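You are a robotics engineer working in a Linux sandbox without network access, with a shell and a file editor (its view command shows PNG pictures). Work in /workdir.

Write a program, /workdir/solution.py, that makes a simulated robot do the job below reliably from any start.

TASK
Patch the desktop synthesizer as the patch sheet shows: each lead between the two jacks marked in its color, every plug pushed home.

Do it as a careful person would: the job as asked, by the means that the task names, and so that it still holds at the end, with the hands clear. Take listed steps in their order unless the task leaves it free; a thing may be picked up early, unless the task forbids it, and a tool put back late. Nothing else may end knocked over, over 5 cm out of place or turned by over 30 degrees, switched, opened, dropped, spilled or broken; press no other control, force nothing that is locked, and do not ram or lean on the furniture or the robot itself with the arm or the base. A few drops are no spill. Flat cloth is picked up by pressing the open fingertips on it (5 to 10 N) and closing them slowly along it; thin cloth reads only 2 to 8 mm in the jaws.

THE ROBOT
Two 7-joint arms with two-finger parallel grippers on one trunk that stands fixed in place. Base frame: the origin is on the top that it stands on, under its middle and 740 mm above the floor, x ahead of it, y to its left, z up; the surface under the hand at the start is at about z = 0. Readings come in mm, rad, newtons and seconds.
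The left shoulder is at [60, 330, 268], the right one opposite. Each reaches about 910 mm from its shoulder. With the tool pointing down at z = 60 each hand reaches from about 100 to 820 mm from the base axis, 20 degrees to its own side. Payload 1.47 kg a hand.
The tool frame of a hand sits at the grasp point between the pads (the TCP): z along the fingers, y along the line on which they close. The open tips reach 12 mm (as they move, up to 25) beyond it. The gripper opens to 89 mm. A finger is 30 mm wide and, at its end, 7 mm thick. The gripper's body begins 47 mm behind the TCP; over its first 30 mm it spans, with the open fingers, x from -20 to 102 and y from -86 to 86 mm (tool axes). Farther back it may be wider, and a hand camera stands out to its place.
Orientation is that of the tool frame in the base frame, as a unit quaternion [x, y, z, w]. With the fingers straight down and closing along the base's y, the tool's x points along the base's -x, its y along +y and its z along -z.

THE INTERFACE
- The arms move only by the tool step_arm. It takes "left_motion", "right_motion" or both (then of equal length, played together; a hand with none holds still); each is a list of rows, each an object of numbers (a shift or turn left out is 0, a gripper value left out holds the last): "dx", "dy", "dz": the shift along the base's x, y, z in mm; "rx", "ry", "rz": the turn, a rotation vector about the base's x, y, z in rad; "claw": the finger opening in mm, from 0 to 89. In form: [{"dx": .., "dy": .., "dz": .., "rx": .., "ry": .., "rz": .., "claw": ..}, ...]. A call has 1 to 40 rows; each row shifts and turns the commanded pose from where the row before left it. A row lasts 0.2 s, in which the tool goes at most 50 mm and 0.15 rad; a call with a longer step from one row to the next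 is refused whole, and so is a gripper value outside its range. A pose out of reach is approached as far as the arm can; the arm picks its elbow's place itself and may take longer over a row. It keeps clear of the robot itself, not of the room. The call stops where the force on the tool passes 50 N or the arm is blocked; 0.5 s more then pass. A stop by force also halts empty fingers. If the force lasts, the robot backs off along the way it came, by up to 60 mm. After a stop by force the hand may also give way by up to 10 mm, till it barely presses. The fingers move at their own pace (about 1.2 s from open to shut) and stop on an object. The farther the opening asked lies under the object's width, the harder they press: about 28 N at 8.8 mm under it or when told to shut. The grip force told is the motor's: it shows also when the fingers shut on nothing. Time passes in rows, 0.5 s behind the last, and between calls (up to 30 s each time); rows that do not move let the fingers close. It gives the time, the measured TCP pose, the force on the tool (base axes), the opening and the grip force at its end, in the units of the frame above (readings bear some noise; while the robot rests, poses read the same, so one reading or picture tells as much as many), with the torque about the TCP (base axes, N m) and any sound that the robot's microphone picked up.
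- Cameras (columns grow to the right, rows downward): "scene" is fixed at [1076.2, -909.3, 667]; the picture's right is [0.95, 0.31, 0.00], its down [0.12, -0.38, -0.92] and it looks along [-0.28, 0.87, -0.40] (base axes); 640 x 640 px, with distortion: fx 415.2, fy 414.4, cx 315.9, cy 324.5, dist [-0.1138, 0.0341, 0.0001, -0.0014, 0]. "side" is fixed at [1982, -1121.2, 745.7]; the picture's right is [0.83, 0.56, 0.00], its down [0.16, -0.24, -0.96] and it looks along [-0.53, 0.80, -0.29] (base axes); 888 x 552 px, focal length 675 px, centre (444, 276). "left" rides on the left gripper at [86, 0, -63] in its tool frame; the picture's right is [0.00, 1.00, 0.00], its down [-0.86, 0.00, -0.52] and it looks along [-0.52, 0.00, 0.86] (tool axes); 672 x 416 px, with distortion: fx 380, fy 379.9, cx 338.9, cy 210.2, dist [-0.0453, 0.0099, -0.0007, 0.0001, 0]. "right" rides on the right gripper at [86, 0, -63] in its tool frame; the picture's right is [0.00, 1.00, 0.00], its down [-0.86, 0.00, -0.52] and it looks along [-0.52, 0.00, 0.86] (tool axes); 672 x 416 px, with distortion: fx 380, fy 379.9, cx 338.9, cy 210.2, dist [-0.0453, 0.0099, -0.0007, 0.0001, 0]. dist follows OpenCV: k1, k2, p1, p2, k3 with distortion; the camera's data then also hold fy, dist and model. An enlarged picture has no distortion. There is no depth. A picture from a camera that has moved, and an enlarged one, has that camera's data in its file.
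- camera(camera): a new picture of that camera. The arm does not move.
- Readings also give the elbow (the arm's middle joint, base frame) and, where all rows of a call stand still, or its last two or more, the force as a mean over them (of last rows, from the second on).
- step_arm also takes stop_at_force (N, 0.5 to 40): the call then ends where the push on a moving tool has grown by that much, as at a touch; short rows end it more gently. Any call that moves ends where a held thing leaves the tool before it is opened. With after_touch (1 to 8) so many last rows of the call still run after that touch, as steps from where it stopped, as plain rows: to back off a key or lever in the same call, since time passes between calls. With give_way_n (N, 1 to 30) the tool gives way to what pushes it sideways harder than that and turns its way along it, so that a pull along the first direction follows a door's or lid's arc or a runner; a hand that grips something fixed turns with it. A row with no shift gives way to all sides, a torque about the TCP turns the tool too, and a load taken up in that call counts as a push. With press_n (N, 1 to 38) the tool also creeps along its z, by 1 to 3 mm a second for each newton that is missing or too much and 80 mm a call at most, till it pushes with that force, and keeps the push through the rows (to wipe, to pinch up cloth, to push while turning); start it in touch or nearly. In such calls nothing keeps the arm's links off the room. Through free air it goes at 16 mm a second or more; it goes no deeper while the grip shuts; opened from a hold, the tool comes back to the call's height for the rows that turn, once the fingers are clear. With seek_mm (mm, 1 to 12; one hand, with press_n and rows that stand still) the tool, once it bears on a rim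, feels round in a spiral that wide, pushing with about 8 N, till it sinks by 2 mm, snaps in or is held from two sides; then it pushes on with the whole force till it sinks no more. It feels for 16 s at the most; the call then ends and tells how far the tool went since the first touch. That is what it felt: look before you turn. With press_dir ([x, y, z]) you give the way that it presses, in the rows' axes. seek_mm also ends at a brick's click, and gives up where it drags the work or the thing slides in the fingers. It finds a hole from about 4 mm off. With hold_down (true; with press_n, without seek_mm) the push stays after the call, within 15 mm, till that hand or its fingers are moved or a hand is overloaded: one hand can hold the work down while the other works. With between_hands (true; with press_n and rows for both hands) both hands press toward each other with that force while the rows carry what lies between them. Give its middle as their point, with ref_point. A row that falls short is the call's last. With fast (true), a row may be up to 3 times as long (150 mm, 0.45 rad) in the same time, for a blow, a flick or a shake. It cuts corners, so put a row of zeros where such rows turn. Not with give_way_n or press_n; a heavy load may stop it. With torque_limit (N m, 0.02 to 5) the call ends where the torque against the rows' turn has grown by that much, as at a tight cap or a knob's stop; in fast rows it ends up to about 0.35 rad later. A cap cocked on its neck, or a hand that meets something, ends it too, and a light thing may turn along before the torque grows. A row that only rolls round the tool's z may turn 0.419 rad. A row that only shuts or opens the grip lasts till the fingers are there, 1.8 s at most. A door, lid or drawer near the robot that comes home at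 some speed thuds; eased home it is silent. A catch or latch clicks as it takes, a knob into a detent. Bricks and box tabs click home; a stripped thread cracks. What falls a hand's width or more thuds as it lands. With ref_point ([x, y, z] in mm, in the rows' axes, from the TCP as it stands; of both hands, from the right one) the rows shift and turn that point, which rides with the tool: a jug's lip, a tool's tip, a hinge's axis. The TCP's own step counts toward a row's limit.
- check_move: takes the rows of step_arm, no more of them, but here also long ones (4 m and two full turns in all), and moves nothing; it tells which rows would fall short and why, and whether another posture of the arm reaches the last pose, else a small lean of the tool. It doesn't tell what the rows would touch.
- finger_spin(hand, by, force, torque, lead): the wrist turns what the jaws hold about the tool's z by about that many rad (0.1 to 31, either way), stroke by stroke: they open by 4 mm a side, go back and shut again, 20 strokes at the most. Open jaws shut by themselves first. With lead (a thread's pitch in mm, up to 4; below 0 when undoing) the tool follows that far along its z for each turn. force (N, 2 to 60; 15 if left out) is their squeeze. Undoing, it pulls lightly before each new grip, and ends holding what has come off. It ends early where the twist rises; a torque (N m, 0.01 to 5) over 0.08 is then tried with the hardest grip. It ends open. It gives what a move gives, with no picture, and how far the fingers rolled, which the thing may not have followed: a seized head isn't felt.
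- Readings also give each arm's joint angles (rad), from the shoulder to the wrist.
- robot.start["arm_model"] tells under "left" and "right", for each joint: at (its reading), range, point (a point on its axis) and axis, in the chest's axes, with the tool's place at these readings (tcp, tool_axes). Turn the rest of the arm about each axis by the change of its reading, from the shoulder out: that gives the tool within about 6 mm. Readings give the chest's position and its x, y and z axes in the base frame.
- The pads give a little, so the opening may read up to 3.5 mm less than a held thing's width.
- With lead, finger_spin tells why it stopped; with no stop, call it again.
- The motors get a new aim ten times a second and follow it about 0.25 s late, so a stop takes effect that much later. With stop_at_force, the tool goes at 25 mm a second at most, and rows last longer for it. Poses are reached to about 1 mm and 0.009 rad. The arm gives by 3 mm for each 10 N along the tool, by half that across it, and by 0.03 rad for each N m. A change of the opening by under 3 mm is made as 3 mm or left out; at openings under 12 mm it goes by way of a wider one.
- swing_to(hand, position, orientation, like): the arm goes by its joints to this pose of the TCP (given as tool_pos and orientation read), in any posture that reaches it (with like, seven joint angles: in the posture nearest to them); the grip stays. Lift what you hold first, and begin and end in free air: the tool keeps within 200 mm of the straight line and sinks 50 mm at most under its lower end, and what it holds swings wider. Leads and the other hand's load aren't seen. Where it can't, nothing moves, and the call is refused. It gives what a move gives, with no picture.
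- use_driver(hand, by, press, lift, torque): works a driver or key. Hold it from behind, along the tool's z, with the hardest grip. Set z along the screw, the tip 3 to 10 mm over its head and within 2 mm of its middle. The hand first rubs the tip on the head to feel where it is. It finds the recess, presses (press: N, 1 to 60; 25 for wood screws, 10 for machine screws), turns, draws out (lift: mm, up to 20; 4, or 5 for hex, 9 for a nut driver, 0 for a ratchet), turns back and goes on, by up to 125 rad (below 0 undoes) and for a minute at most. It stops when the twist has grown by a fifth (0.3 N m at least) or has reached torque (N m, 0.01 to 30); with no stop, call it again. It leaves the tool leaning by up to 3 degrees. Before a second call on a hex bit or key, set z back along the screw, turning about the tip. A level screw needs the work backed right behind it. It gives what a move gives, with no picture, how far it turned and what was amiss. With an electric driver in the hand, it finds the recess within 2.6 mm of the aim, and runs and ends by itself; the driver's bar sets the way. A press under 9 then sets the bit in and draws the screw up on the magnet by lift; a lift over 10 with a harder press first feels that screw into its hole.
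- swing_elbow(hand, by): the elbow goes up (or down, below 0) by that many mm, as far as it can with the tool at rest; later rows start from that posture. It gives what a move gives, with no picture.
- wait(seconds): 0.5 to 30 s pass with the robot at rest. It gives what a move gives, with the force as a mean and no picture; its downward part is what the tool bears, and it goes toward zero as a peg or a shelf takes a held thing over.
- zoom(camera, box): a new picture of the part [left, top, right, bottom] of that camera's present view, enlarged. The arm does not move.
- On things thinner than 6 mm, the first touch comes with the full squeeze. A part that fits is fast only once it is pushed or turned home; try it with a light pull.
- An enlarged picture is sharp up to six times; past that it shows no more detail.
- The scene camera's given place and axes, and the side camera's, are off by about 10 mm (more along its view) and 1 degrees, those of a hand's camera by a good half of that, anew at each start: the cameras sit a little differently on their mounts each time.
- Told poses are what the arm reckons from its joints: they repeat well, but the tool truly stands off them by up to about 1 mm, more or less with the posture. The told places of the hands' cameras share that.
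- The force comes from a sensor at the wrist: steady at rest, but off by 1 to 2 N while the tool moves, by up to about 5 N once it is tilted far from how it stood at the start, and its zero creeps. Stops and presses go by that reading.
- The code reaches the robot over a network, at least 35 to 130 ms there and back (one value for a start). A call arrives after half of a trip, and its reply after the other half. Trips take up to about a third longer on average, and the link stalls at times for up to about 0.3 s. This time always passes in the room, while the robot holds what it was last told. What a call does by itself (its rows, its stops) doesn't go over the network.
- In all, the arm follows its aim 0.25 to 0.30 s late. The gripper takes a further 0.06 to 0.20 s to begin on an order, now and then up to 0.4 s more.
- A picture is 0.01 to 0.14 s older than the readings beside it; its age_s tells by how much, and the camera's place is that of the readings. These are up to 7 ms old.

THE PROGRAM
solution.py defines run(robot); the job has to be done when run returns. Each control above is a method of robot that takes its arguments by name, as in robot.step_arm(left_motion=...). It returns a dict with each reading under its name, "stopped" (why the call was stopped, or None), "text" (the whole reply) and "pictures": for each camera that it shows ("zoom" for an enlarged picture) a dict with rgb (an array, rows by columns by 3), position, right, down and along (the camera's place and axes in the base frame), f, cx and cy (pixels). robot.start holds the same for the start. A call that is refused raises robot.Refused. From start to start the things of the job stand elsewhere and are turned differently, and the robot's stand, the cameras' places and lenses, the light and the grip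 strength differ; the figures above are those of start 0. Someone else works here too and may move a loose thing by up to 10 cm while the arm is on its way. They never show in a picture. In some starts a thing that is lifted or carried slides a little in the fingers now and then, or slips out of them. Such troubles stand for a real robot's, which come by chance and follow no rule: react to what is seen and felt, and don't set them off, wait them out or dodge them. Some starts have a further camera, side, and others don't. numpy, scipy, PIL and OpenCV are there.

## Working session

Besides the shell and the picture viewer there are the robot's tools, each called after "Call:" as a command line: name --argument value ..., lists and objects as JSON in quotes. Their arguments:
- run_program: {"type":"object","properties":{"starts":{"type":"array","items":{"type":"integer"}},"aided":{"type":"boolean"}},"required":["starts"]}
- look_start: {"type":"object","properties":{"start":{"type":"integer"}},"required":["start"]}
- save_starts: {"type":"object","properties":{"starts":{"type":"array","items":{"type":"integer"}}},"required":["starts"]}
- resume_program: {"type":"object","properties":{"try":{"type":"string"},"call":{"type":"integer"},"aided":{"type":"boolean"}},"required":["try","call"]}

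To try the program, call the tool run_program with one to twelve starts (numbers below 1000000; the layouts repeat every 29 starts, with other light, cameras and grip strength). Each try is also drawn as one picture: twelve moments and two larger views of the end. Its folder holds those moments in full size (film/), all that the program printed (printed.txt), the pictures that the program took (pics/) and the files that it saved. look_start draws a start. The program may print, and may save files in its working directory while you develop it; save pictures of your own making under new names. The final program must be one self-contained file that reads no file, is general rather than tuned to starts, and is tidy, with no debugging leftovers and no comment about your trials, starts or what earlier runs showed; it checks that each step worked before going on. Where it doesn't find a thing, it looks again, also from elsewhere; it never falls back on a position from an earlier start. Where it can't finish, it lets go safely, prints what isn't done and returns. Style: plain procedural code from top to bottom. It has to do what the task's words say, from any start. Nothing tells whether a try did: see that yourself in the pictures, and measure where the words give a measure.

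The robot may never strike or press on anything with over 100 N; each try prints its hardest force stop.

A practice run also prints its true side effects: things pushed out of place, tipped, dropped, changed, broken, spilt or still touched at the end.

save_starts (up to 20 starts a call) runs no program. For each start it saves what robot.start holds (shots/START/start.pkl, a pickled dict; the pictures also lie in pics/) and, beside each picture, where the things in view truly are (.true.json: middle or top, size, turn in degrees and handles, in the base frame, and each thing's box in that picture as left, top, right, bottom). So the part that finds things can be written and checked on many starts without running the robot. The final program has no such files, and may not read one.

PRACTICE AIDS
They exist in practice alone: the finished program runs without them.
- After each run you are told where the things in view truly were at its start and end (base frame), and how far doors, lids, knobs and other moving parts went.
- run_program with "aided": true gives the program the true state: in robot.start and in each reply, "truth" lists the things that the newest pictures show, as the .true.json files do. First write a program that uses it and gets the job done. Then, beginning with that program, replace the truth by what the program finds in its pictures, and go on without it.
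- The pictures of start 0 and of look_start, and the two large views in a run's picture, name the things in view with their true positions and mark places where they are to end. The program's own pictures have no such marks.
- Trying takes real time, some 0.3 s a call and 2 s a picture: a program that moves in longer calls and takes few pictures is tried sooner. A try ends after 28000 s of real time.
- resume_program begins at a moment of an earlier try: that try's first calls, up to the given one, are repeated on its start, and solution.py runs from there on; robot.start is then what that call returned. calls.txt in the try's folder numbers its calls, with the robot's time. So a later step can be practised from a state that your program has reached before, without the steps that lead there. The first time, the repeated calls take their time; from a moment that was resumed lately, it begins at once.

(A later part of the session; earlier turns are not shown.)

```bash
cd /workdir; cat src/j_handle.py src/k_run.py
```

```text
# ---------------------------------------------------------------- handling a plug

def go_along(hand, way, step=25.0, **options):
    """Move along the stations; anything that stops the hand is a setback."""
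    stopped = glide(hand, [station_pose(station) for station in way], step, **options)
    if stopped:
        raise Setback("the hand was stopped: " + stopped)


def can_follow(hand, way):
    q = joints(hand)[None]
    return len(follow(hand, (q, q, np.zeros(1)), way)[0]) > 0


def settle(hand, pose, tolerance):
    """Correct what is left of the way to a pose close by."""
    for _ in range(4):
        if np.linalg.norm(pose_now(hand)[0] - pose[0]) > tolerance:
            glide(hand, [pose], 4)


def check_grip(hand):
    width = S.reading[hand + "_grip_width"]
    if not 9 < width < 2 * BARREL_RADIUS + 2:
        raise Setback("the fingers hold no plug (%.1f mm)" % width)


def pick_up(plan):
    """The fingertips go down round the barrel, or till they feel what it lies on."""
    hand, pick = plan.hand, plan.pick
    above = raised(pick, pick[0][2] + 18)
    go_along(hand, way_through(hand, [station_now(hand), raised(pick, HOVER_HEIGHT), above]), 35)
    command("wait", seconds=0.5)
    settle(hand, station_pose(above), 1.2)
    if glide(hand, [station_pose(pick)], 3, stop_at_force=4):
        note("touched at", (pose_now(hand)[0] - station_pose(pick)[0]))
        glide(hand, [shifted(pose_now(hand), UP)])
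    else:
        settle(hand, station_pose(pick), 0.8)
    set_grip(hand, 0)
    note_held("picked", hand)
    check_grip(hand)


def stand_up(plan):
    """Turn the plug in the fingers against the wall; gives its tip and tilt in the tool."""
    hand, pinch, tilt, further = plan.hand, plan.grip.pinch, plan.grip.tilt, 0.0
    for attempt in range(4):
        start, middle, end, clear = [station_pose(station) for station in pivot_stations(plan.spot, pinch, tilt)]
        glide(hand, [start], 6, stop_at_force=8)
        note_held("start", hand)
        stopped = glide(hand, [middle, shifted(end, further * heading(plan.spot[1]))], 4, stop_at_force=16)
        note_held("turned %s" % bool(stopped), hand)
        check_grip(hand)
        glide(hand, [clear], 8)
        held = measure_held(hand, pinch)
        tilt = plan.grip.tilt + 0.15 if held is None else held[1]
        if np.radians(4) < tilt < UPRIGHT_TILT + 0.11 + 0.04 * attempt:
            return held
        if tilt < 0.8 and not stopped:
            further = min(6.0, further + PINCH_TO_TIP * (np.sin(tilt) - np.sin(UPRIGHT_TILT)))
    raise Setback("the plug did not stand up in the fingers")


def aim(hand, jack, tip, tilt):
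    """Where the camera sees the jack, and where the tip is now that the plug may have slid a little."""
    place = to_base(S.synth, JACKS[jack])
    view = held_picture(hand, tip, place + 17 * np.array([[1, 1, 0], [1, -1, 0], [-1, 1, 0], [-1, -1, 0]]))
    note_view("aim", view, jack=jack, tip=tip, tilt=tilt)
    points = strip_points(view, tip, tilt)
    expected = nearest_row(view, points, outline_points(tip, tilt)[1])
    slid = (expected - rim_row(sample(view, points).astype(np.float32), expected, 45)[0]) / 10
    spots = {number: pixel for number, pixel in spot_jacks(view, S.synth, 8).items() if number == jack}
    if not spots:
        view = look(hand)
        spots = fit_synth(view, S.synth, (12, 5))[1]
    if not spots:
        raise Setback("the jack is not where it was")
    offsets = []
    for number, pixel in spots.items():
        camera, sight = ray(view, pixel)
        offsets.append(camera + sight * (place[2] - camera[2]) / sight[2] - to_base(S.synth, JACKS[number]))
    offset = np.median(offsets, 0)
    note("aim slid", slid, "hole offset", offset, len(spots))
    S.synth = frame(S.synth.origin + 0.3 * offset, S.synth.yaw)
    return place + offset, tip + 1.3 * slid * held_axis(tilt) * (abs(slid) > 0.5)


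def tip_depth(hand, tip, hole):
    position, axes = pose_now(hand)
    return (hole - position - axes @ tip)[2]


def enter(hand, tip, hole):
    """Feel for the panel beside the jack, which tells how far off the tip is, and put the pin in; gives the tip."""
    axes = pose_now(hand)[1]

    def over(place, height):
        return place + height * UP - axes @ tip, axes

    beside = hole + 5 * axes[:, 1]
    glide(hand, [over(beside, 4.5)], 4)
    if not glide(hand, [over(beside, -7)], 1.2, stop_at_force=3):
        raise Setback("the pin did not meet the panel")
    sight = unit(tip - CAMERA_IN_TOOL)
    note("touch", tip_depth(hand, tip, hole), force_now(hand) - S.force_zero)
    tip = tip + sight * (tip_depth(hand, tip, hole) / (axes @ sight)[2])
    glide(hand, [shifted(pose_now(hand), 4 * UP), over(hole, 4)], 4)
    for height in (2.8, 1.6):
        glide(hand, [over(hole, height)], 2)
    glide(hand, [over(hole, -5.5)], 1.2, stop_at_force=5)
    note("entered", tip_depth(hand, tip, hole), force_now(hand) - S.force_zero)
    if tip_depth(hand, tip, hole) < 2.5:
        step_rows(hand, [{}] * 2, press_n=9, press_dir=[0, 0, -1], seek_mm=3)
        note("sought", tip_depth(hand, tip, hole), force_now(hand) - S.force_zero)
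    return tip


def press(hand, most, travel_limit):
    """Push down in steps, giving way sideways, till the plug snaps in; tells whether it did."""
    height, snapped, waited = pose_now(hand)[0][2], False, 0
    while not snapped and waited < 4 and height - pose_now(hand)[0][2] < travel_limit:
        force = force_now(hand) - S.force_zero
        down = np.clip(0.35 * (most - force[2]), 0, 2.2)
        waited += down < 1
        if step_rows(hand, [dict(dx=0.22 * force[0], dy=0.22 * force[1], dz=-down)]):
            break
        snapped = "snap" in S.reading["text"]
    note("press %.1f" % (height - pose_now(hand)[0][2]), force_now(hand) - S.force_zero, snapped)
    for _ in range(2):
        force = force_now(hand) - S.force_zero
        if np.linalg.norm(force) > 5:
            step_rows(hand, [dict(dx=0.15 * force[0], dy=0.15 * force[1], dz=0.27 * force[2])])
    return snapped


def push_in(plan, tip, tilt):
    """Put the held plug into the jack and press it home, with a new grip if it slides or sticks."""
    hand, jack = plan.hand, plan.jack
    for attempt in range(3):
        go_along(hand, [jack_station(jack, plan.yaw, 9, tip, tilt)], 5, stop_at_force=6)
        check_grip(hand)
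        hole, tip = aim(hand, jack, tip, tilt)
        S.force_zero = force_now(hand)
        tip = enter(hand, tip, hole)
        if tip_depth(hand, tip, hole) > 2.5:
            break
        glide(hand, [shifted(pose_now(hand), 20 * UP)], 5)
        held = measure_held(hand, plan.grip.pinch)
        if held is None or attempt == 2 or not 0 < held[1] < 0.6:
            raise Setback("the pin did not find the jack")
        tip, tilt = held
    note_held("in", hand)
    if press(hand, 30, PIN_LENGTH + 2.5 - tip_depth(hand, tip, hole)):
        return
    note_held("stuck", hand)
    for _ in range(2):
        set_grip(hand, READY_OPENING)
        glide(hand, [station_pose(holding(EDGE_PINCH, hole + 20 * UP, plan.yaw, -tilt))], 3, stop_at_force=8)
        set_grip(hand, 0)
        note_held("regrip", hand)
        check_grip(hand)
        if press(hand, 42, 11):
            return
    raise Setback("the plug did not go home")


def let_go(hand):
    set_grip(hand, READY_OPENING)
    here = station_now(hand)
    go_along(hand, [raised(here, here[0][2] + 30)], 10)
    go_along(hand, [raised(here, max(HOVER_HEIGHT, here[0][2] + 30))])


def carry_out(colour, plan):
    hand = plan.hand
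    pick_up(plan)
    go_along(hand, plan.carry)
    check_grip(hand)
    if plan.jack is not None:
        tip, tilt = stand_up(plan)
        over = jack_station(plan.jack, plan.yaw, 24, tip, tilt)
        go_along(hand, way_through(hand, transfer_stations(station_now(hand), over, arch_points())))
        push_in(plan, tip, tilt)
        S.seated[plan.jack] = colour
    S.lying[colour] = plan.laid
    let_go(hand)


def put_down(hand, colour):
    """After a setback: lay down near the synthesizer what the fingers may hold, and lift the hand clear."""
    if 1.5 < S.reading[hand + "_grip_width"] < READY_OPENING - 4:
        glide(hand, [shifted(pose_now(hand), 25 * UP)], 8)
        here = station_now(hand)
        high = raised(here, max(here[0][2], 180 if room_at(here[0][None] * [1, 1, 0])[0] < 0 else 115))
        places = [place[:3] for place in laying_places(colour)] if seated_jack(colour) is not None else []
        for u in range(-200, 201, 50):
            for v in (-190, -160, -130):
                place = to_base(S.synth, [u, v, 9 - PANEL_HEIGHT])
                cost = 2 * HOPELESS + np.linalg.norm((place - here[0])[:2]) / 60 + (v + 190) / 40 + crowding(place, colour)
                places += [(cost, place, yaw) for yaw in (here[1], S.synth.yaw - np.pi / 2) if on_table(place)]
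        for _, place, yaw in sorted(places, key=lambda item: item[0]):
            down = place + 20 * UP, yaw, 0.25
            way = way_through(hand, [here, high, raised(down, high[0][2]), raised(down, down[0][2] + 23)])
            if can_follow(hand, way + [down]):
                glide(hand, [station_pose(station) for station in way])
                glide(hand, [shifted(pose_now(hand), -23 * UP)], 5, stop_at_force=4)
                break
    set_grip(hand, READY_OPENING)
    here = station_now(hand)
    glide(hand, [station_pose(raised(here, max(HOVER_HEIGHT + 30, here[0][2])))], 15)

# ---------------------------------------------------------------- the job

def loose_count(colour):
    return sum(jack not in S.seated for jack in S.patch[colour])


def find_synth_again(views):
    """Follow the synthesizer if the pictures show that it has been moved."""
    near = max(len(fit_synth(view, S.synth, (5,))[1]) for view in views)
    far = find_synth(views, S.synth.origin, 130, S.synth.yaw + np.radians(np.arange(-24, 25, 3)))
    if len(far[1]) > max(5, 2 * near):
        note("synth moved", far[0].origin - S.synth.origin, near, len(far[1]))
        S.synth = far[0]


def search(colours, places, twist=0.0):
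    """Look at one place after another (u, v) till the loose plugs of these colours have been seen."""
    for colour in colours:
        S.lying[colour] = []
    for u, v in places:
        missing = [colour for colour in colours if len(S.lying[colour]) < loose_count(colour)]
        if not missing:
            return
        target = to_base(S.synth, [u, v, -PANEL_HEIGHT])
        views = look_round(target, twist)
        note_view("search", *views, centre=target)
        if abs(u) < SYNTH_HALF[0] and views:
            find_synth_again(views)
        for colour in missing:
            for plug in find_plugs(colour, views, target, 290, 0.6):
                plain = plug.score > 0.72 or room_at(plug.point[None] * [1, 1, 0])[0] > 10
                apart = [np.linalg.norm(plug.point - known.point) for known in S.lying[colour]]
                if plain and len(apart) < loose_count(colour) and all(20 < d < CABLE_LENGTH + 70 for d in apart):
                    note("found", colour, plug.score, to_frame(S.synth, plug.point), plug.axis @ S.synth.axes)
                    S.lying[colour].append(plug)


def look_at_plug(hand, colour, plug):
    """Two close pictures from either side of where the plug should be; gives it as they show it, or None."""
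    place, yaw, lean = raised(station_now(hand), HOVER_HEIGHT)
    corners = plug.point + 95 * np.array([[1, 0, 0], [-1, 0, 0], [0, 1, 0], [0, -1, 0]])
    views, used = [], []
    for shift, lean in (((0, 65), 0.1), ((0, -65), 0.1), ((0, 0), 0.1), ((-70, 0), 0.3), ((70, 0), 0.0), ((0, 0), lean)):
        way = way_through(hand, [station_now(hand), (place + turn(UP * yaw)[:, :2] @ shift, yaw, lean)])
        if len(views) < 2 and can_follow(hand, way):
            go_along(hand, way, 40)
            views.append(look_closer(hand, corners))
    note_view("plug", *views, centre=plug.point, colour=colour)
    seen = [p for p in find_plugs(colour, views, plug.point, 130, 0.62)
            if p.score > 0.72 or room_at(p.point[None] * [1, 1, 0])[0] > 10]
    return max(seen, key=lambda p: p.score - np.linalg.norm(p.point - plug.point) / 500, default=None)


def choose_plan(colour, plugs, standing=None):
    """Seat a plug if that is easy enough, else lay the lead down better; the more often it was moved, the less picky."""
    plan = plan_plug(colour, plugs, standing)
    if plan is None or seated_jack(colour) is not None and plan.cost > 6 + 2 * S.moves[colour]:
        move = plan_move(colour, plugs, standing)
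        if plan is None or move is not None and move.cost < plan.cost - 1:
            return move
    return plan


def approach(colour):
    """Bring a hand over a loose plug of the lead and measure the plug; gives the plan to go on from there."""
    measured = None
    for _ in range(4):
        plan = choose_plan(colour, S.lying[colour])
        if plan is None:
            raise Setback("no way to take a plug of the %s lead" % colour)
        note("plan", colour, describe(plan))
        S.hand = plan.hand
        park(other_hand(plan.hand))
        travel(plan.hand, plan.posture)
        if plan.plug is measured:
            return plan
        measured = look_at_plug(plan.hand, colour, plan.plug)
        if measured is None:
            raise Setback("the %s plug is not where it was" % colour)
        note_seen(colour, measured, plan.plug)
        S.lying[colour] = [measured if plug is plan.plug else plug for plug in S.lying[colour]]
        close = choose_plan(colour, [measured], plan.hand)
        if close is not None and (close.jack is None) <= (plan.jack is None) and close.cost < plan.cost + 1:
            note("then", describe(close))
            return close
    raise Setback("no steady plan for the %s lead" % colour)


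def patch_lead(colour):
    """Seat the lead's loose plugs, looking for them anew after each setback."""
    for attempt in range(8):
        if loose_count(colour) == 0:
            return
        try:
            if not S.lying[colour]:
                near = to_frame(S.synth, S.last_place[colour])[:2]
                places = sorted(SEARCH_PLACES, key=lambda place: np.linalg.norm(place - near))
                search([colour], [(np.clip(near[0], -150, 150), -90)] + places, 0.5 * (attempt % 3 - 1))
            S.last_place[colour] = S.lying[colour][0].point if S.lying[colour] else S.last_place[colour]
            plan = approach(colour)
            S.moves[colour] += plan.jack is None
            carry_out(colour, plan)
            note_scene(colour)
        except Setback as setback:
            print("The %s lead: %s" % (colour, setback))
            note_scene("fail_" + colour)
            S.last_place[colour] = pose_now(S.hand)[0]
            put_down(S.hand, colour)
            S.lying[colour] = []


def check_panel():
    """Look at the seated plugs from several sides; those that don't show are no longer counted as seated."""
    unseen = set(S.seated)
    for hand, twist in zip(2 * (S.hand, other_hand(S.hand)), (0, 0, 0.4, 0.4)):
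        if unseen:
            park(other_hand(hand))
            for view in panel_views(hand, twist):
                note_view("check", view)
                for colour in {S.seated[jack] for jack in unseen}:
                    image = likeness(view, colour, view.f / 380)
                    for jack in unseen & set(S.patch[colour]):
                        barrel = to_base(S.synth, JACKS[jack] + np.outer([4, 9, 14, 19], UP))
                        if in_picture(view, barrel).all() and sample(view, barrel[None], image).min() > 0.5:
                            unseen.remove(jack)
    for jack in unseen:
        print("No %s plug shows in %s." % (S.seated.pop(jack), JACK_NAMES[jack]))


def lead_order():
    """From one end of the panel to the other, beginning where an arm's foot stands in front of it."""
    feet = to_frame(S.synth, [foot_of(hand) for hand in HANDS])
    way = -1 if any(v < 0 and 0 < u < SYNTH_HALF[0] + 35 for u, v, _ in feet) else 1
    return sorted(S.patch, key=lambda colour: way * JACKS[S.patch[colour], 0].mean())


def get_ready(robot):
    S.robot, S.reading = robot, robot.start
    S.arms = {hand: make_arm(robot.start, hand) for hand in HANDS}
    S.mount = {hand: np.zeros(6) for hand in HANDS}
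    S.synth = S.sheet = None
    S.lens, S.colour_table, S.patch, S.seated, S.lying, S.memory = {}, {}, {}, {}, {}, {}
    S.free_height, S.hand = SHEET_HEIGHT + 20, HANDS[0]


def look_things_over():
    survey()
    views = calibrate_hands()
    for hand in HANDS:
        learn_colours(hand, views)
    S.patch = read_patch()
    S.moves = dict.fromkeys(S.patch, 0)
    S.last_place = {colour: S.synth.origin for colour in S.patch}
    search(list(S.patch), SEARCH_PLACES[:3])
    known = [plug.point for plugs in S.lying.values() for plug in plugs] + [foot_of(hand) for hand in HANDS]
    known += list(to_base(S.synth, [[u, -200, 0] for u in (-SYNTH_HALF[0], SYNTH_HALF[0])]))
    S.table = cv2.convexHull(np.array(known, np.float32)[:, :2].copy())


def run(robot):
    get_ready(robot)
    try:
        look_things_over()
        for _ in range(3):
            for colour in lead_order():
                patch_lead(colour)
            check_panel()
            if not any(loose_count(colour) for colour in S.patch):
                break
    except Setback as setback:
        print("Stopping:", setback)
    for hand in HANDS:
        try:
            park(hand)
        except Setback as setback:
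            print("The %s hand stays where it is: %s" % (hand, setback))
    undone = ["%s in %s" % (colour, JACK_NAMES[jack]) for colour in S.patch for jack in S.patch[colour] if jack not in S.seated]
    if undone or not S.patch:
        print("Not done:", ", ".join(undone) or "no lead is patched")
    else:
        print("All leads are patched.")
```

```bash
cd /workdir; cat src/h_plug.py; cat dev/notes.py dev/truth.py dev/n2.py dev/few.py d.sh b.sh
```

```text
# ---------------------------------------------------------------- finding plugs

def learn_colours(hand, views):
    """A table for this camera: how likely each colour of pixel shows each lead, judged by the panel's white."""
    points = to_base(S.synth, [[54 * module - 189 + u, v, 0] for module in (0, 3)
                               for u in range(-20, 21, 5) for v in range(-66, 30, 6)])
    seen = np.concatenate([sample(view, points[None])[0][in_picture(view, points, 3)]
                           for view in views if view.hand == hand]).astype(float)
    cast = seen[seen.max(1) < 250].sum(0)
    white = np.percentile(seen[:, 1], 62) * cast / cast[1]
    kinds = [(shade, 0.5 if name == "white" else 0.3, (0, 0.08, 0.18)) for name, shade in COLOURS.items()]
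    kinds += [(shade, 0.25, (0, 0.05)) for shade in BACKGROUNDS]
    levels = np.arange(4, 256, 8, dtype=np.float32)
    pixels = np.stack(np.meshgrid(levels, levels, levels, indexing="ij"), -1).reshape(-1, 3)
    odds = []
    for shade, dimmest, glosses in kinds:
        shown = np.array([np.minimum(white * gain * (np.array(shade) + gloss), 255)
                          for gain in np.geomspace(dimmest, 1.4, 16) for gloss in glosses], np.float32)
        spread = 5 + 0.035 * np.linalg.norm(shown, axis=1)
        odds.append((np.exp(-0.5 * (pair_distances(pixels, shown) / spread) ** 2) / spread ** 3).mean(1))
    total, S.colour_table[hand] = sum(odds) + 2e-7, {}
    for odd, (name, shade) in zip(odds, COLOURS.items()):
        strength = (pixels / white).min(1) if name == "white" else np.ptp(pixels / white, axis=1) / np.ptp(shade)
        S.colour_table[hand][name] = (strength * odd / total).astype(np.float32).reshape(32, 32, 32)


def likeness(view, colour, size):
    """How much each pixel shows the lead, from 0 to 1, with size pixels to the mm; the sheet is left out."""
    rgb = cv2.GaussianBlur(view.rgb, (0, 0), 0.6) >> 3
    image = S.colour_table[view.hand][colour][rgb[..., 0], rgb[..., 1], rgb[..., 2]]
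    nearby = cv2.dilate(cv2.GaussianBlur(image, (0, 0), 1.5 * size), np.ones((int(24 * size) | 1,) * 2, np.uint8))
    image = np.minimum(image / np.maximum(0.8 * nearby, 0.25), 1)
    face = on_sheet(S.sheet, *np.mgrid[-SHEET_HALF_WIDTH:SHEET_HALF_WIDTH:22j, 0:300:16j])
    face = project(view, face[in_picture(view, face, -300)])
    if len(face):
        cv2.fillConvexPoly(image, cv2.convexHull(face.astype(np.int32)), 0)
    knobs = to_base(S.synth, [[u, v, z] for u in range(-212, 213, 53) for v in (30, 54) for z in (0, 15)])
    if colour == "white" and in_picture(view, knobs, -300).any():
        cv2.fillConvexPoly(image, cv2.convexHull(project(view, knobs[in_picture(view, knobs, -300)]).astype(np.int32)), 0)
    return cv2.GaussianBlur(image, (0, 0), 0.5 * size)


def plug_template(gap):
    """Spots just inside and outside a plug's outline, as rows (from the tip, sideways, bulge of a rim, weight)."""
    sides = [(s, k * w, 0, 0, k) for s, w in ((17, 5.6), (20, 5.6), (24, 5.6), (28, 5.6), (32, 5.6), (35, 5.5))
             for k in (-1, 1)]
    front = [(13.8, w, -np.sqrt(27 - w * w), -1, 0) for w in (-3.8, -3, 3, 3.8)]
    back = [(s, k * w, 1.5, 0, k) for s, w in ((40.5, 4.7), (46, 2.9), (49.5, 2.6)) for k in (-1, 1)]
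    return np.array([(s + way * gap * ds, w + way * gap * dw, bulge, -way * weight / len(spots))
                     for weight, spots in ((0.5, sides), (0.2, front), (0.3, back))
                     for s, w, bulge, ds, dw in spots for way in (-1, 1)])


def plug_scores(views, images, points, axes, gap=1.4):
    """How well the two best pictures show a plug at each point with each axis; 1 is a perfect match."""
    from_tip, sideways, bulge, weights = plug_template(gap).T
    scores = [np.zeros(len(points))]
    for view, image in zip(views, images):
        sight = unit(points - view.told[0])
        across = np.cross(axes, sight)
        slant = np.abs((axes * sight).sum(1)) / np.maximum(np.linalg.norm(across, axis=1), 0.3)
        along = POINT_TO_TIP - from_tip - slant[:, None] * bulge
        spots = points[:, None] + along[..., None] * axes[:, None] + sideways[:, None] * unit(across)[:, None]
        scores.append(sample(view, spots, image) @ weights * in_picture(view, points, 4))
    return np.sort(scores, axis=0)[-2:].mean(0) - 0.0004 * np.abs(points[:, 2] - 10)


def blob_pixels(image, size):
    """Where the colour lies about as thick as a plug's barrel."""
    thick = cv2.GaussianBlur(image, (0, 0), 3.5 * size) - 0.8 * cv2.GaussianBlur(image, (0, 0), 12 * size)
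    window = np.ones((int(16 * size) | 1,) * 2, np.uint8)
    rows, columns = np.nonzero((thick == cv2.dilate(thick, window)) & (thick > 0.25))
    order = np.argsort(-thick[rows, columns])
    return np.c_[columns, rows][order]


def refine_plug(views, images, point, axis):
    """Draw places and axes at random, each time round the best of those before; gives (score, point, axis)."""
    random, mean, spread = np.random.default_rng(0), np.r_[point, 14 * axis], np.diag([9.0, 9, 25, 9, 9, 25])
    for gap in np.geomspace(2.2, 0.7, 12):
        tried = random.multivariate_normal(mean, spread, 240)
        tried[:, 3:] = 14 * unit(tried[:, 3:])
        good = tried[np.argsort(-plug_scores(views, images, tried[:, :3], tried[:, 3:] / 14, gap))[:24]]
        mean, spread = good.mean(0), 0.35 * spread + (good - mean).T @ (good - mean) / len(good)
    return plug_scores(views, images, mean[None, :3], unit(mean[None, 3:]))[0], mean[:3], unit(mean[3:])


def fit_plug(views, images, points):
    """The best plug near a row of points, as (score, point, axis)."""
    axes = np.array([np.cos(dip) * heading(yaw) - np.sin(dip) * UP for dip in (0.1, 0.6, 1.1)
                     for yaw in np.radians(np.arange(0, 360, 12))])
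    points, axes = np.repeat(points, len(axes), 0), np.tile(axes, (len(points), 1))
    scores = plug_scores(views, images, points, axes, 2.4)
    first = axes[scores.argmax()]
    if scores.max() < 0.15:
        return scores.max(), points[0], first
    starts = [np.where(way * axes @ first > 0, scores, -1).argmax() for way in (1, -1)]
    return max((refine_plug(views, images, points[k], axes[k]) for k in starts), key=lambda fit: fit[0])


def find_plugs(colour, views, centre, reach, least):
    """The loose plugs of that colour within reach of the centre, the plainest first."""
    sizes = [view.f / (1.1 * view.told[0][2]) for view in views]
    images = [likeness(view, colour, size) for view, size in zip(views, sizes)]
    found = []
    for view, image, size in zip(views, images, sizes):
        tried = 0
        for pixel in blob_pixels(image, size):
            camera, sight = ray(view, pixel)
            points = camera + np.outer((np.arange(5, 125, 7) - camera[2]) / min(sight[2], -0.1), sight)
            points = points[(np.linalg.norm((points - centre)[:, :2], axis=1) < reach) & (sheet_distance(points) > 0)]
            known = any(np.linalg.norm(np.cross(plug.point - camera, sight)) < 9 for plug in found if plug.score > 0.6)
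            if len(points) and not known and tried < 8:
                tried += 1
                score, point, axis = fit_plug(views, images, points)
                found.append(SimpleNamespace(score=score, point=point, axis=axis))
    plugs, taken = [], [to_base(S.synth, JACKS[jack] + 13 * UP) for jack in S.seated]
    for plug in sorted(found, key=lambda plug: -plug.score):
        if plug.score > least and all(np.linalg.norm(plug.point - point) > 14 for point in taken):
            plugs.append(plug)
            taken.append(plug.point)
    return plugs


# ---------------------------------------------------------------- the plug in the fingers

def held_axis(tilt):
    return np.array([np.sin(tilt), 0.0, np.cos(tilt)])


def outline_points(tip, tilt):
    """The foremost points of the pin and of the barrel, as the hand's camera sees them (tool frame)."""
    axis, near = held_axis(tilt), held_axis(tilt + np.pi / 2)
    return np.array([tip + 0.8 * near, tip - PIN_LENGTH * axis + 4.9 * near])


def strip_points(view, tip, tilt):
    """A grid along the held plug, 0.1 mm a cell: rows from 10 mm before the tip backward, columns sideways."""
    points = grid(tip - 7 * held_axis(tilt), heading(np.pi / 2), -held_axis(tilt), 6, 17, 0.1)
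    return points @ view.tool[1].T + view.tool[0]


def nearest_row(view, points, point):
    pixel = project(view, view.tool[0] + view.tool[1] @ point)
    return int(np.linalg.norm(project(view, points[:, 60]) - pixel, axis=1).argmin())


def rim_row(strip, expected, reach):
    """The row where the barrel begins, and how plain that edge is."""
    rows, columns = np.arange(expected - reach, min(expected + reach, len(strip) - 22)), np.arange(25, 96)
    edge = rows[:, None] + (0.67 * (50 - np.sqrt(2500 - (columns - 60) ** 2))).astype(int)
    roots = np.sqrt(cv2.GaussianBlur(strip, (0, 0), 2.0) + 4)
    contrast = np.percentile(np.linalg.norm(roots[edge + 3, columns] - roots[edge - 3, columns], axis=2), 40, axis=1)
    return rows[contrast.argmax()], contrast.max()


def tip_cell(strip, rim):
    """Row and column where the pin ends: it is where the strip's middle stops differing from its sides."""
    roots = np.sqrt(cv2.GaussianBlur(strip, (0, 0), 1.2) + 4)
    part, best = slice(rim - 85, rim - 10), None
    for column in range(45, 76):
        sides = roots[:, column - 28:column - 21].mean(1), roots[:, column + 22:column + 29].mean(1)
        rest = np.linalg.norm(roots[:, column - 17:column + 18] - (sides[0] + sides[1])[:, None] / 2, axis=2)
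        score = rest[part].mean() - 0.5 * np.linalg.norm(sides[0] - sides[1], axis=1)[part].mean()
        if best is None or score > best[0]:
            best = score, column, rest
    _, column, rest = best
    middle = rest[:rim - 40, 11:24].mean(1)[::-1]
    level = max(0.45 * np.percentile(middle[:60], 70), 0.22)
    row = rim - 41 - np.cumsum(np.minimum(middle, 2 * level) - level).argmax()
    weights = rest[row + 3:row + 15].mean(0) ** 2
    return row, column + weights @ np.arange(-17, 18) / weights.sum()


def held_picture(hand, tip, around=()):
    position, axes = pose_now(hand)
    corners = tip + np.array([[x, y, z] for x in (-12, 12) for y in (-14, 14) for z in (-22, 10)])
    return look_closer(hand, np.array([*(corners @ axes.T + position), *around]))


def measure_held(hand, pinch):
    """The tip of the plug in the tool frame and its tilt from the tool's z; None where they don't show."""
    tip, tilt = pinch + PINCH_TO_TIP * held_axis(0.4), 0.4
    view = held_picture(hand, tip)
    note_view("held", view)
    points = strip_points(view, tip, tilt)
    strip = sample(view, points).astype(np.float32)
    rim, contrast = rim_row(strip, nearest_row(view, points, outline_points(tip, tilt)[1]), 75)
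    if contrast < 0.5:
        return None
    row, column = tip_cell(strip, rim)
    seen = project(view, np.array([points[row, int(round(column))], points[rim, 60]]))

    def misfit(x):
        pixels = project(view, outline_points(x[:3], x[3]) @ view.tool[1].T + view.tool[0]) - seen
        return np.r_[pixels[0], pixels[1, 1], np.cross(x[:3] - pinch, held_axis(x[3]))[1]]

    fit = least_squares(misfit, np.r_[tip, tilt])
    note("held", fit.x[:3], "tilt", np.degrees(fit.x[3]), "contrast", contrast)
    return fit.x[:3], fit.x[3]

# ---- dev only
import pickle, builtins, os, re, time
np.set_printoptions(precision=1,suppress=True,linewidth=170)
_log=open('log.txt','w'); os.makedirs('views',exist_ok=True); _T0=time.time()
START=int(re.search(r'start(\d+)',os.getcwd()).group(1)) if 'start' in os.getcwd() else None
def print(*a):
    builtins.print('%6.1f'%S.reading['time_s'],*['%.2f'%x if isinstance(x,(float,np.floating)) else x for x in a],file=_log,flush=True)
def note(*a): print(' ',*a)
class _Rob:
    def __init__(s,r): s.r=r; s.truth=None
    def __getattr__(s,k):
        f=getattr(s.r,k)
        if k in('camera','zoom','step_arm','swing_to','wait'):
            def g(**a):
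                x=f(**a); s.truth=x.get('truth') or s.truth
                if 'heard' in x['text'] and 'snap' not in x['text']: note('SOUND',[l for l in x['text'].splitlines() if 'heard' in l])
                if x.get('stopped') and 'changed by as much' not in x['stopped']: note('STOP',x['stopped'])
                return x
            return g
        return f
_make_view=make_view
def make_view(hand,picture):
    v=_make_view(hand,picture); v.truth=S.robot.truth; v.time=S.reading['time_s']; return v
_K=[0]
def note_view(kind,*views,**k):
    vs=[SimpleNamespace(**{**vars(v),'rgb':cv2.imencode('.jpg',v.rgb[...,::-1],[1,97,cv2.IMWRITE_JPEG_SAMPLING_FACTOR,cv2.IMWRITE_JPEG_SAMPLING_FACTOR_444])[1]}) for v in views]
    pickle.dump(dict(k,views=vs,synth=S.synth,sheet=S.sheet,mount=S.mount,seated=dict(S.seated),lens=S.lens,lying=S.lying,patch=S.patch,table=getattr(S,'table',None),reading={k:v for k,v in S.reading.items() if k not in('pictures',)}),open('views/%04d_%s.pkl'%(S.reading['time_s'],kind),'wb'))
    if not os.path.exists('views/tables.pkl'): pickle.dump({h:{c:t.astype(np.float16) for c,t in T.items()} for h,T in S.colour_table.items()},open('views/tables.pkl','wb'))
def describe(p):
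    if p.jack is None: return 'move %s %.2f %s'%(p.hand,p.cost,[to_frame(S.synth,l.point)[:2].round() for l in p.laid])
    pv=to_frame(S.synth,p.spot[0]); rel=lambda y:round(np.degrees(wrap(y-S.synth.yaw)))
    return '%s j%d %.2f %s%d wall(%d,%d) yaw %d H %d %s'%(p.hand,p.jack,p.cost,'edge' if p.grip.pinch[0]>0 else 'corner',np.degrees(p.grip.tilt),round(pv[0]),round(pv[1]),rel(p.yaw),max(x[0][2] for x in p.carry),'' if not p.laid else 'rest %s %d'%(to_frame(S.synth,p.laid[0].point).round(),rel(yaw_of(p.laid[0].axis))))
def note_held(tag,hand):
    t=''
    if 'truth' in S.robot.start and TRUTH_HELD:
        S.robot.camera(camera=hand); p,R=pose_now(hand)
        T=[t for t in S.robot.truth or [] if t['name'].endswith('mini plug') and np.linalg.norm(t['centre']-p)<55]
        if T: x=min(T,key=lambda t:np.linalg.norm(t['centre']-p-R@[-4,0,30])); t='T tilt %d %s z%d'%(x['tilt'],R.T@(x['centre']-p),x['centre'][2])
    note(tag,t,'at',to_frame(S.synth,station_now(hand)[0]),'F',force_now(hand),'w',S.reading[hand+'_grip_width'],S.reading[hand+'_grip_force'])
TRUTH_HELD=True
def note_seen(colour,p,old):
    T=true_plugs([S.robot.truth],colour); t=''
    if T:
        q=min(T,key=lambda q:np.linalg.norm(p.point-q.point)); e=p.point-q.point
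        t='err %s %d deg'%(np.array([e@q.axis,e@np.cross(UP,q.axis),e[2]]),np.degrees(np.arccos(min(1,p.axis@q.axis))))
    note('seen',p.score,to_frame(S.synth,p.point),'yaw %d dip %d'%(np.degrees(wrap(yaw_of(p.axis)-S.synth.yaw)),np.degrees(dip_of(p))),'off %d'%np.linalg.norm(p.point-old.point),t)
def note_scene(name):
    c=S.robot.start['pictures']['scene']; P=to_base(S.synth,[[u,v,z] for u in(-330,330) for v in(-270,80) for z in(-50,150)])
    d=(P-c['position'])@np.c_[c['right'],c['down'],c['along']]; px=np.array([c['cx'],c['cy']])+c['f']*d[:,:2]/d[:,2:]
    lo,hi=np.clip(px.min(0),0,600),np.clip(px.max(0),40,640)
    cv2.imwrite('s%04d_%s.jpg'%(S.reading['time_s'],name),S.robot.zoom(camera='scene',box=[int(x) for x in(*lo,*hi)])['pictures']['zoom']['rgb'][...,::-1])
    note('==',name,len(S.seated),'real %d cpu %d'%(time.time()-_T0,time.process_time()))
_run=run
def run(robot):
    try: _run(_Rob(robot))
    except Exception as e:
        if type(e).__name__=='Enough': return print('enough')
        import traceback; print(traceback.format_exc())

def true_plugs(truths,colour):
    """plugs of that colour from truth lists (latest wins)"""
    out=[]
    for T in truths[::-1]:
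        if not T: continue
        L=[t for t in T if t['name']==colour+' mini lead']
        for t in T:
            if t['name']==colour+' mini plug':
                c=np.array(t['centre'],float)
                if any(np.linalg.norm(c-o.centre)<15 for o in out): continue
                LL=L or [t for U in truths[::-1] if U for t in U if t['name']==colour+' mini lead']
                if not LL: continue
                e=min((np.array(x,float) for x in LL[0]['corners']),key=lambda x:np.linalg.norm(x-c))
                ax=unit(c-e)
                if t['tilt']==90: ax=unit(ax*[1,1,0]); c[2]-=.5
                out.append(SimpleNamespace(centre=c,axis=ax,point=c-6.5*ax))
    return out
NLEADS=3; TMAX=620
GRIP_COST=(1.0,0.0)
_lead_order=lead_order
class Enough(Exception): pass
_patch_lead=patch_lead
def patch_lead(colour):
    if lead_order().index(colour)>=NLEADS or S.reading['time_s']>TMAX: raise Enough()
    _patch_lead(colour)
_approach=approach
def approach(colour):
    if S.reading['time_s']>TMAX: raise Enough()
    return _approach(colour)
#!/bin/sh
cd /workdir; cat src/[a-k]_*.py dev/truth.py dev/notes.py "$@" > solution.py; python3 -c "import ast;ast.parse(open('solution.py').read())"
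#!/bin/sh
cd /workdir; cat src/[a-k]_*.py | grep -v '^ *note[a-z_]*(' > tmp/final.py; cat tmp/final.py "$@" > solution.py
```

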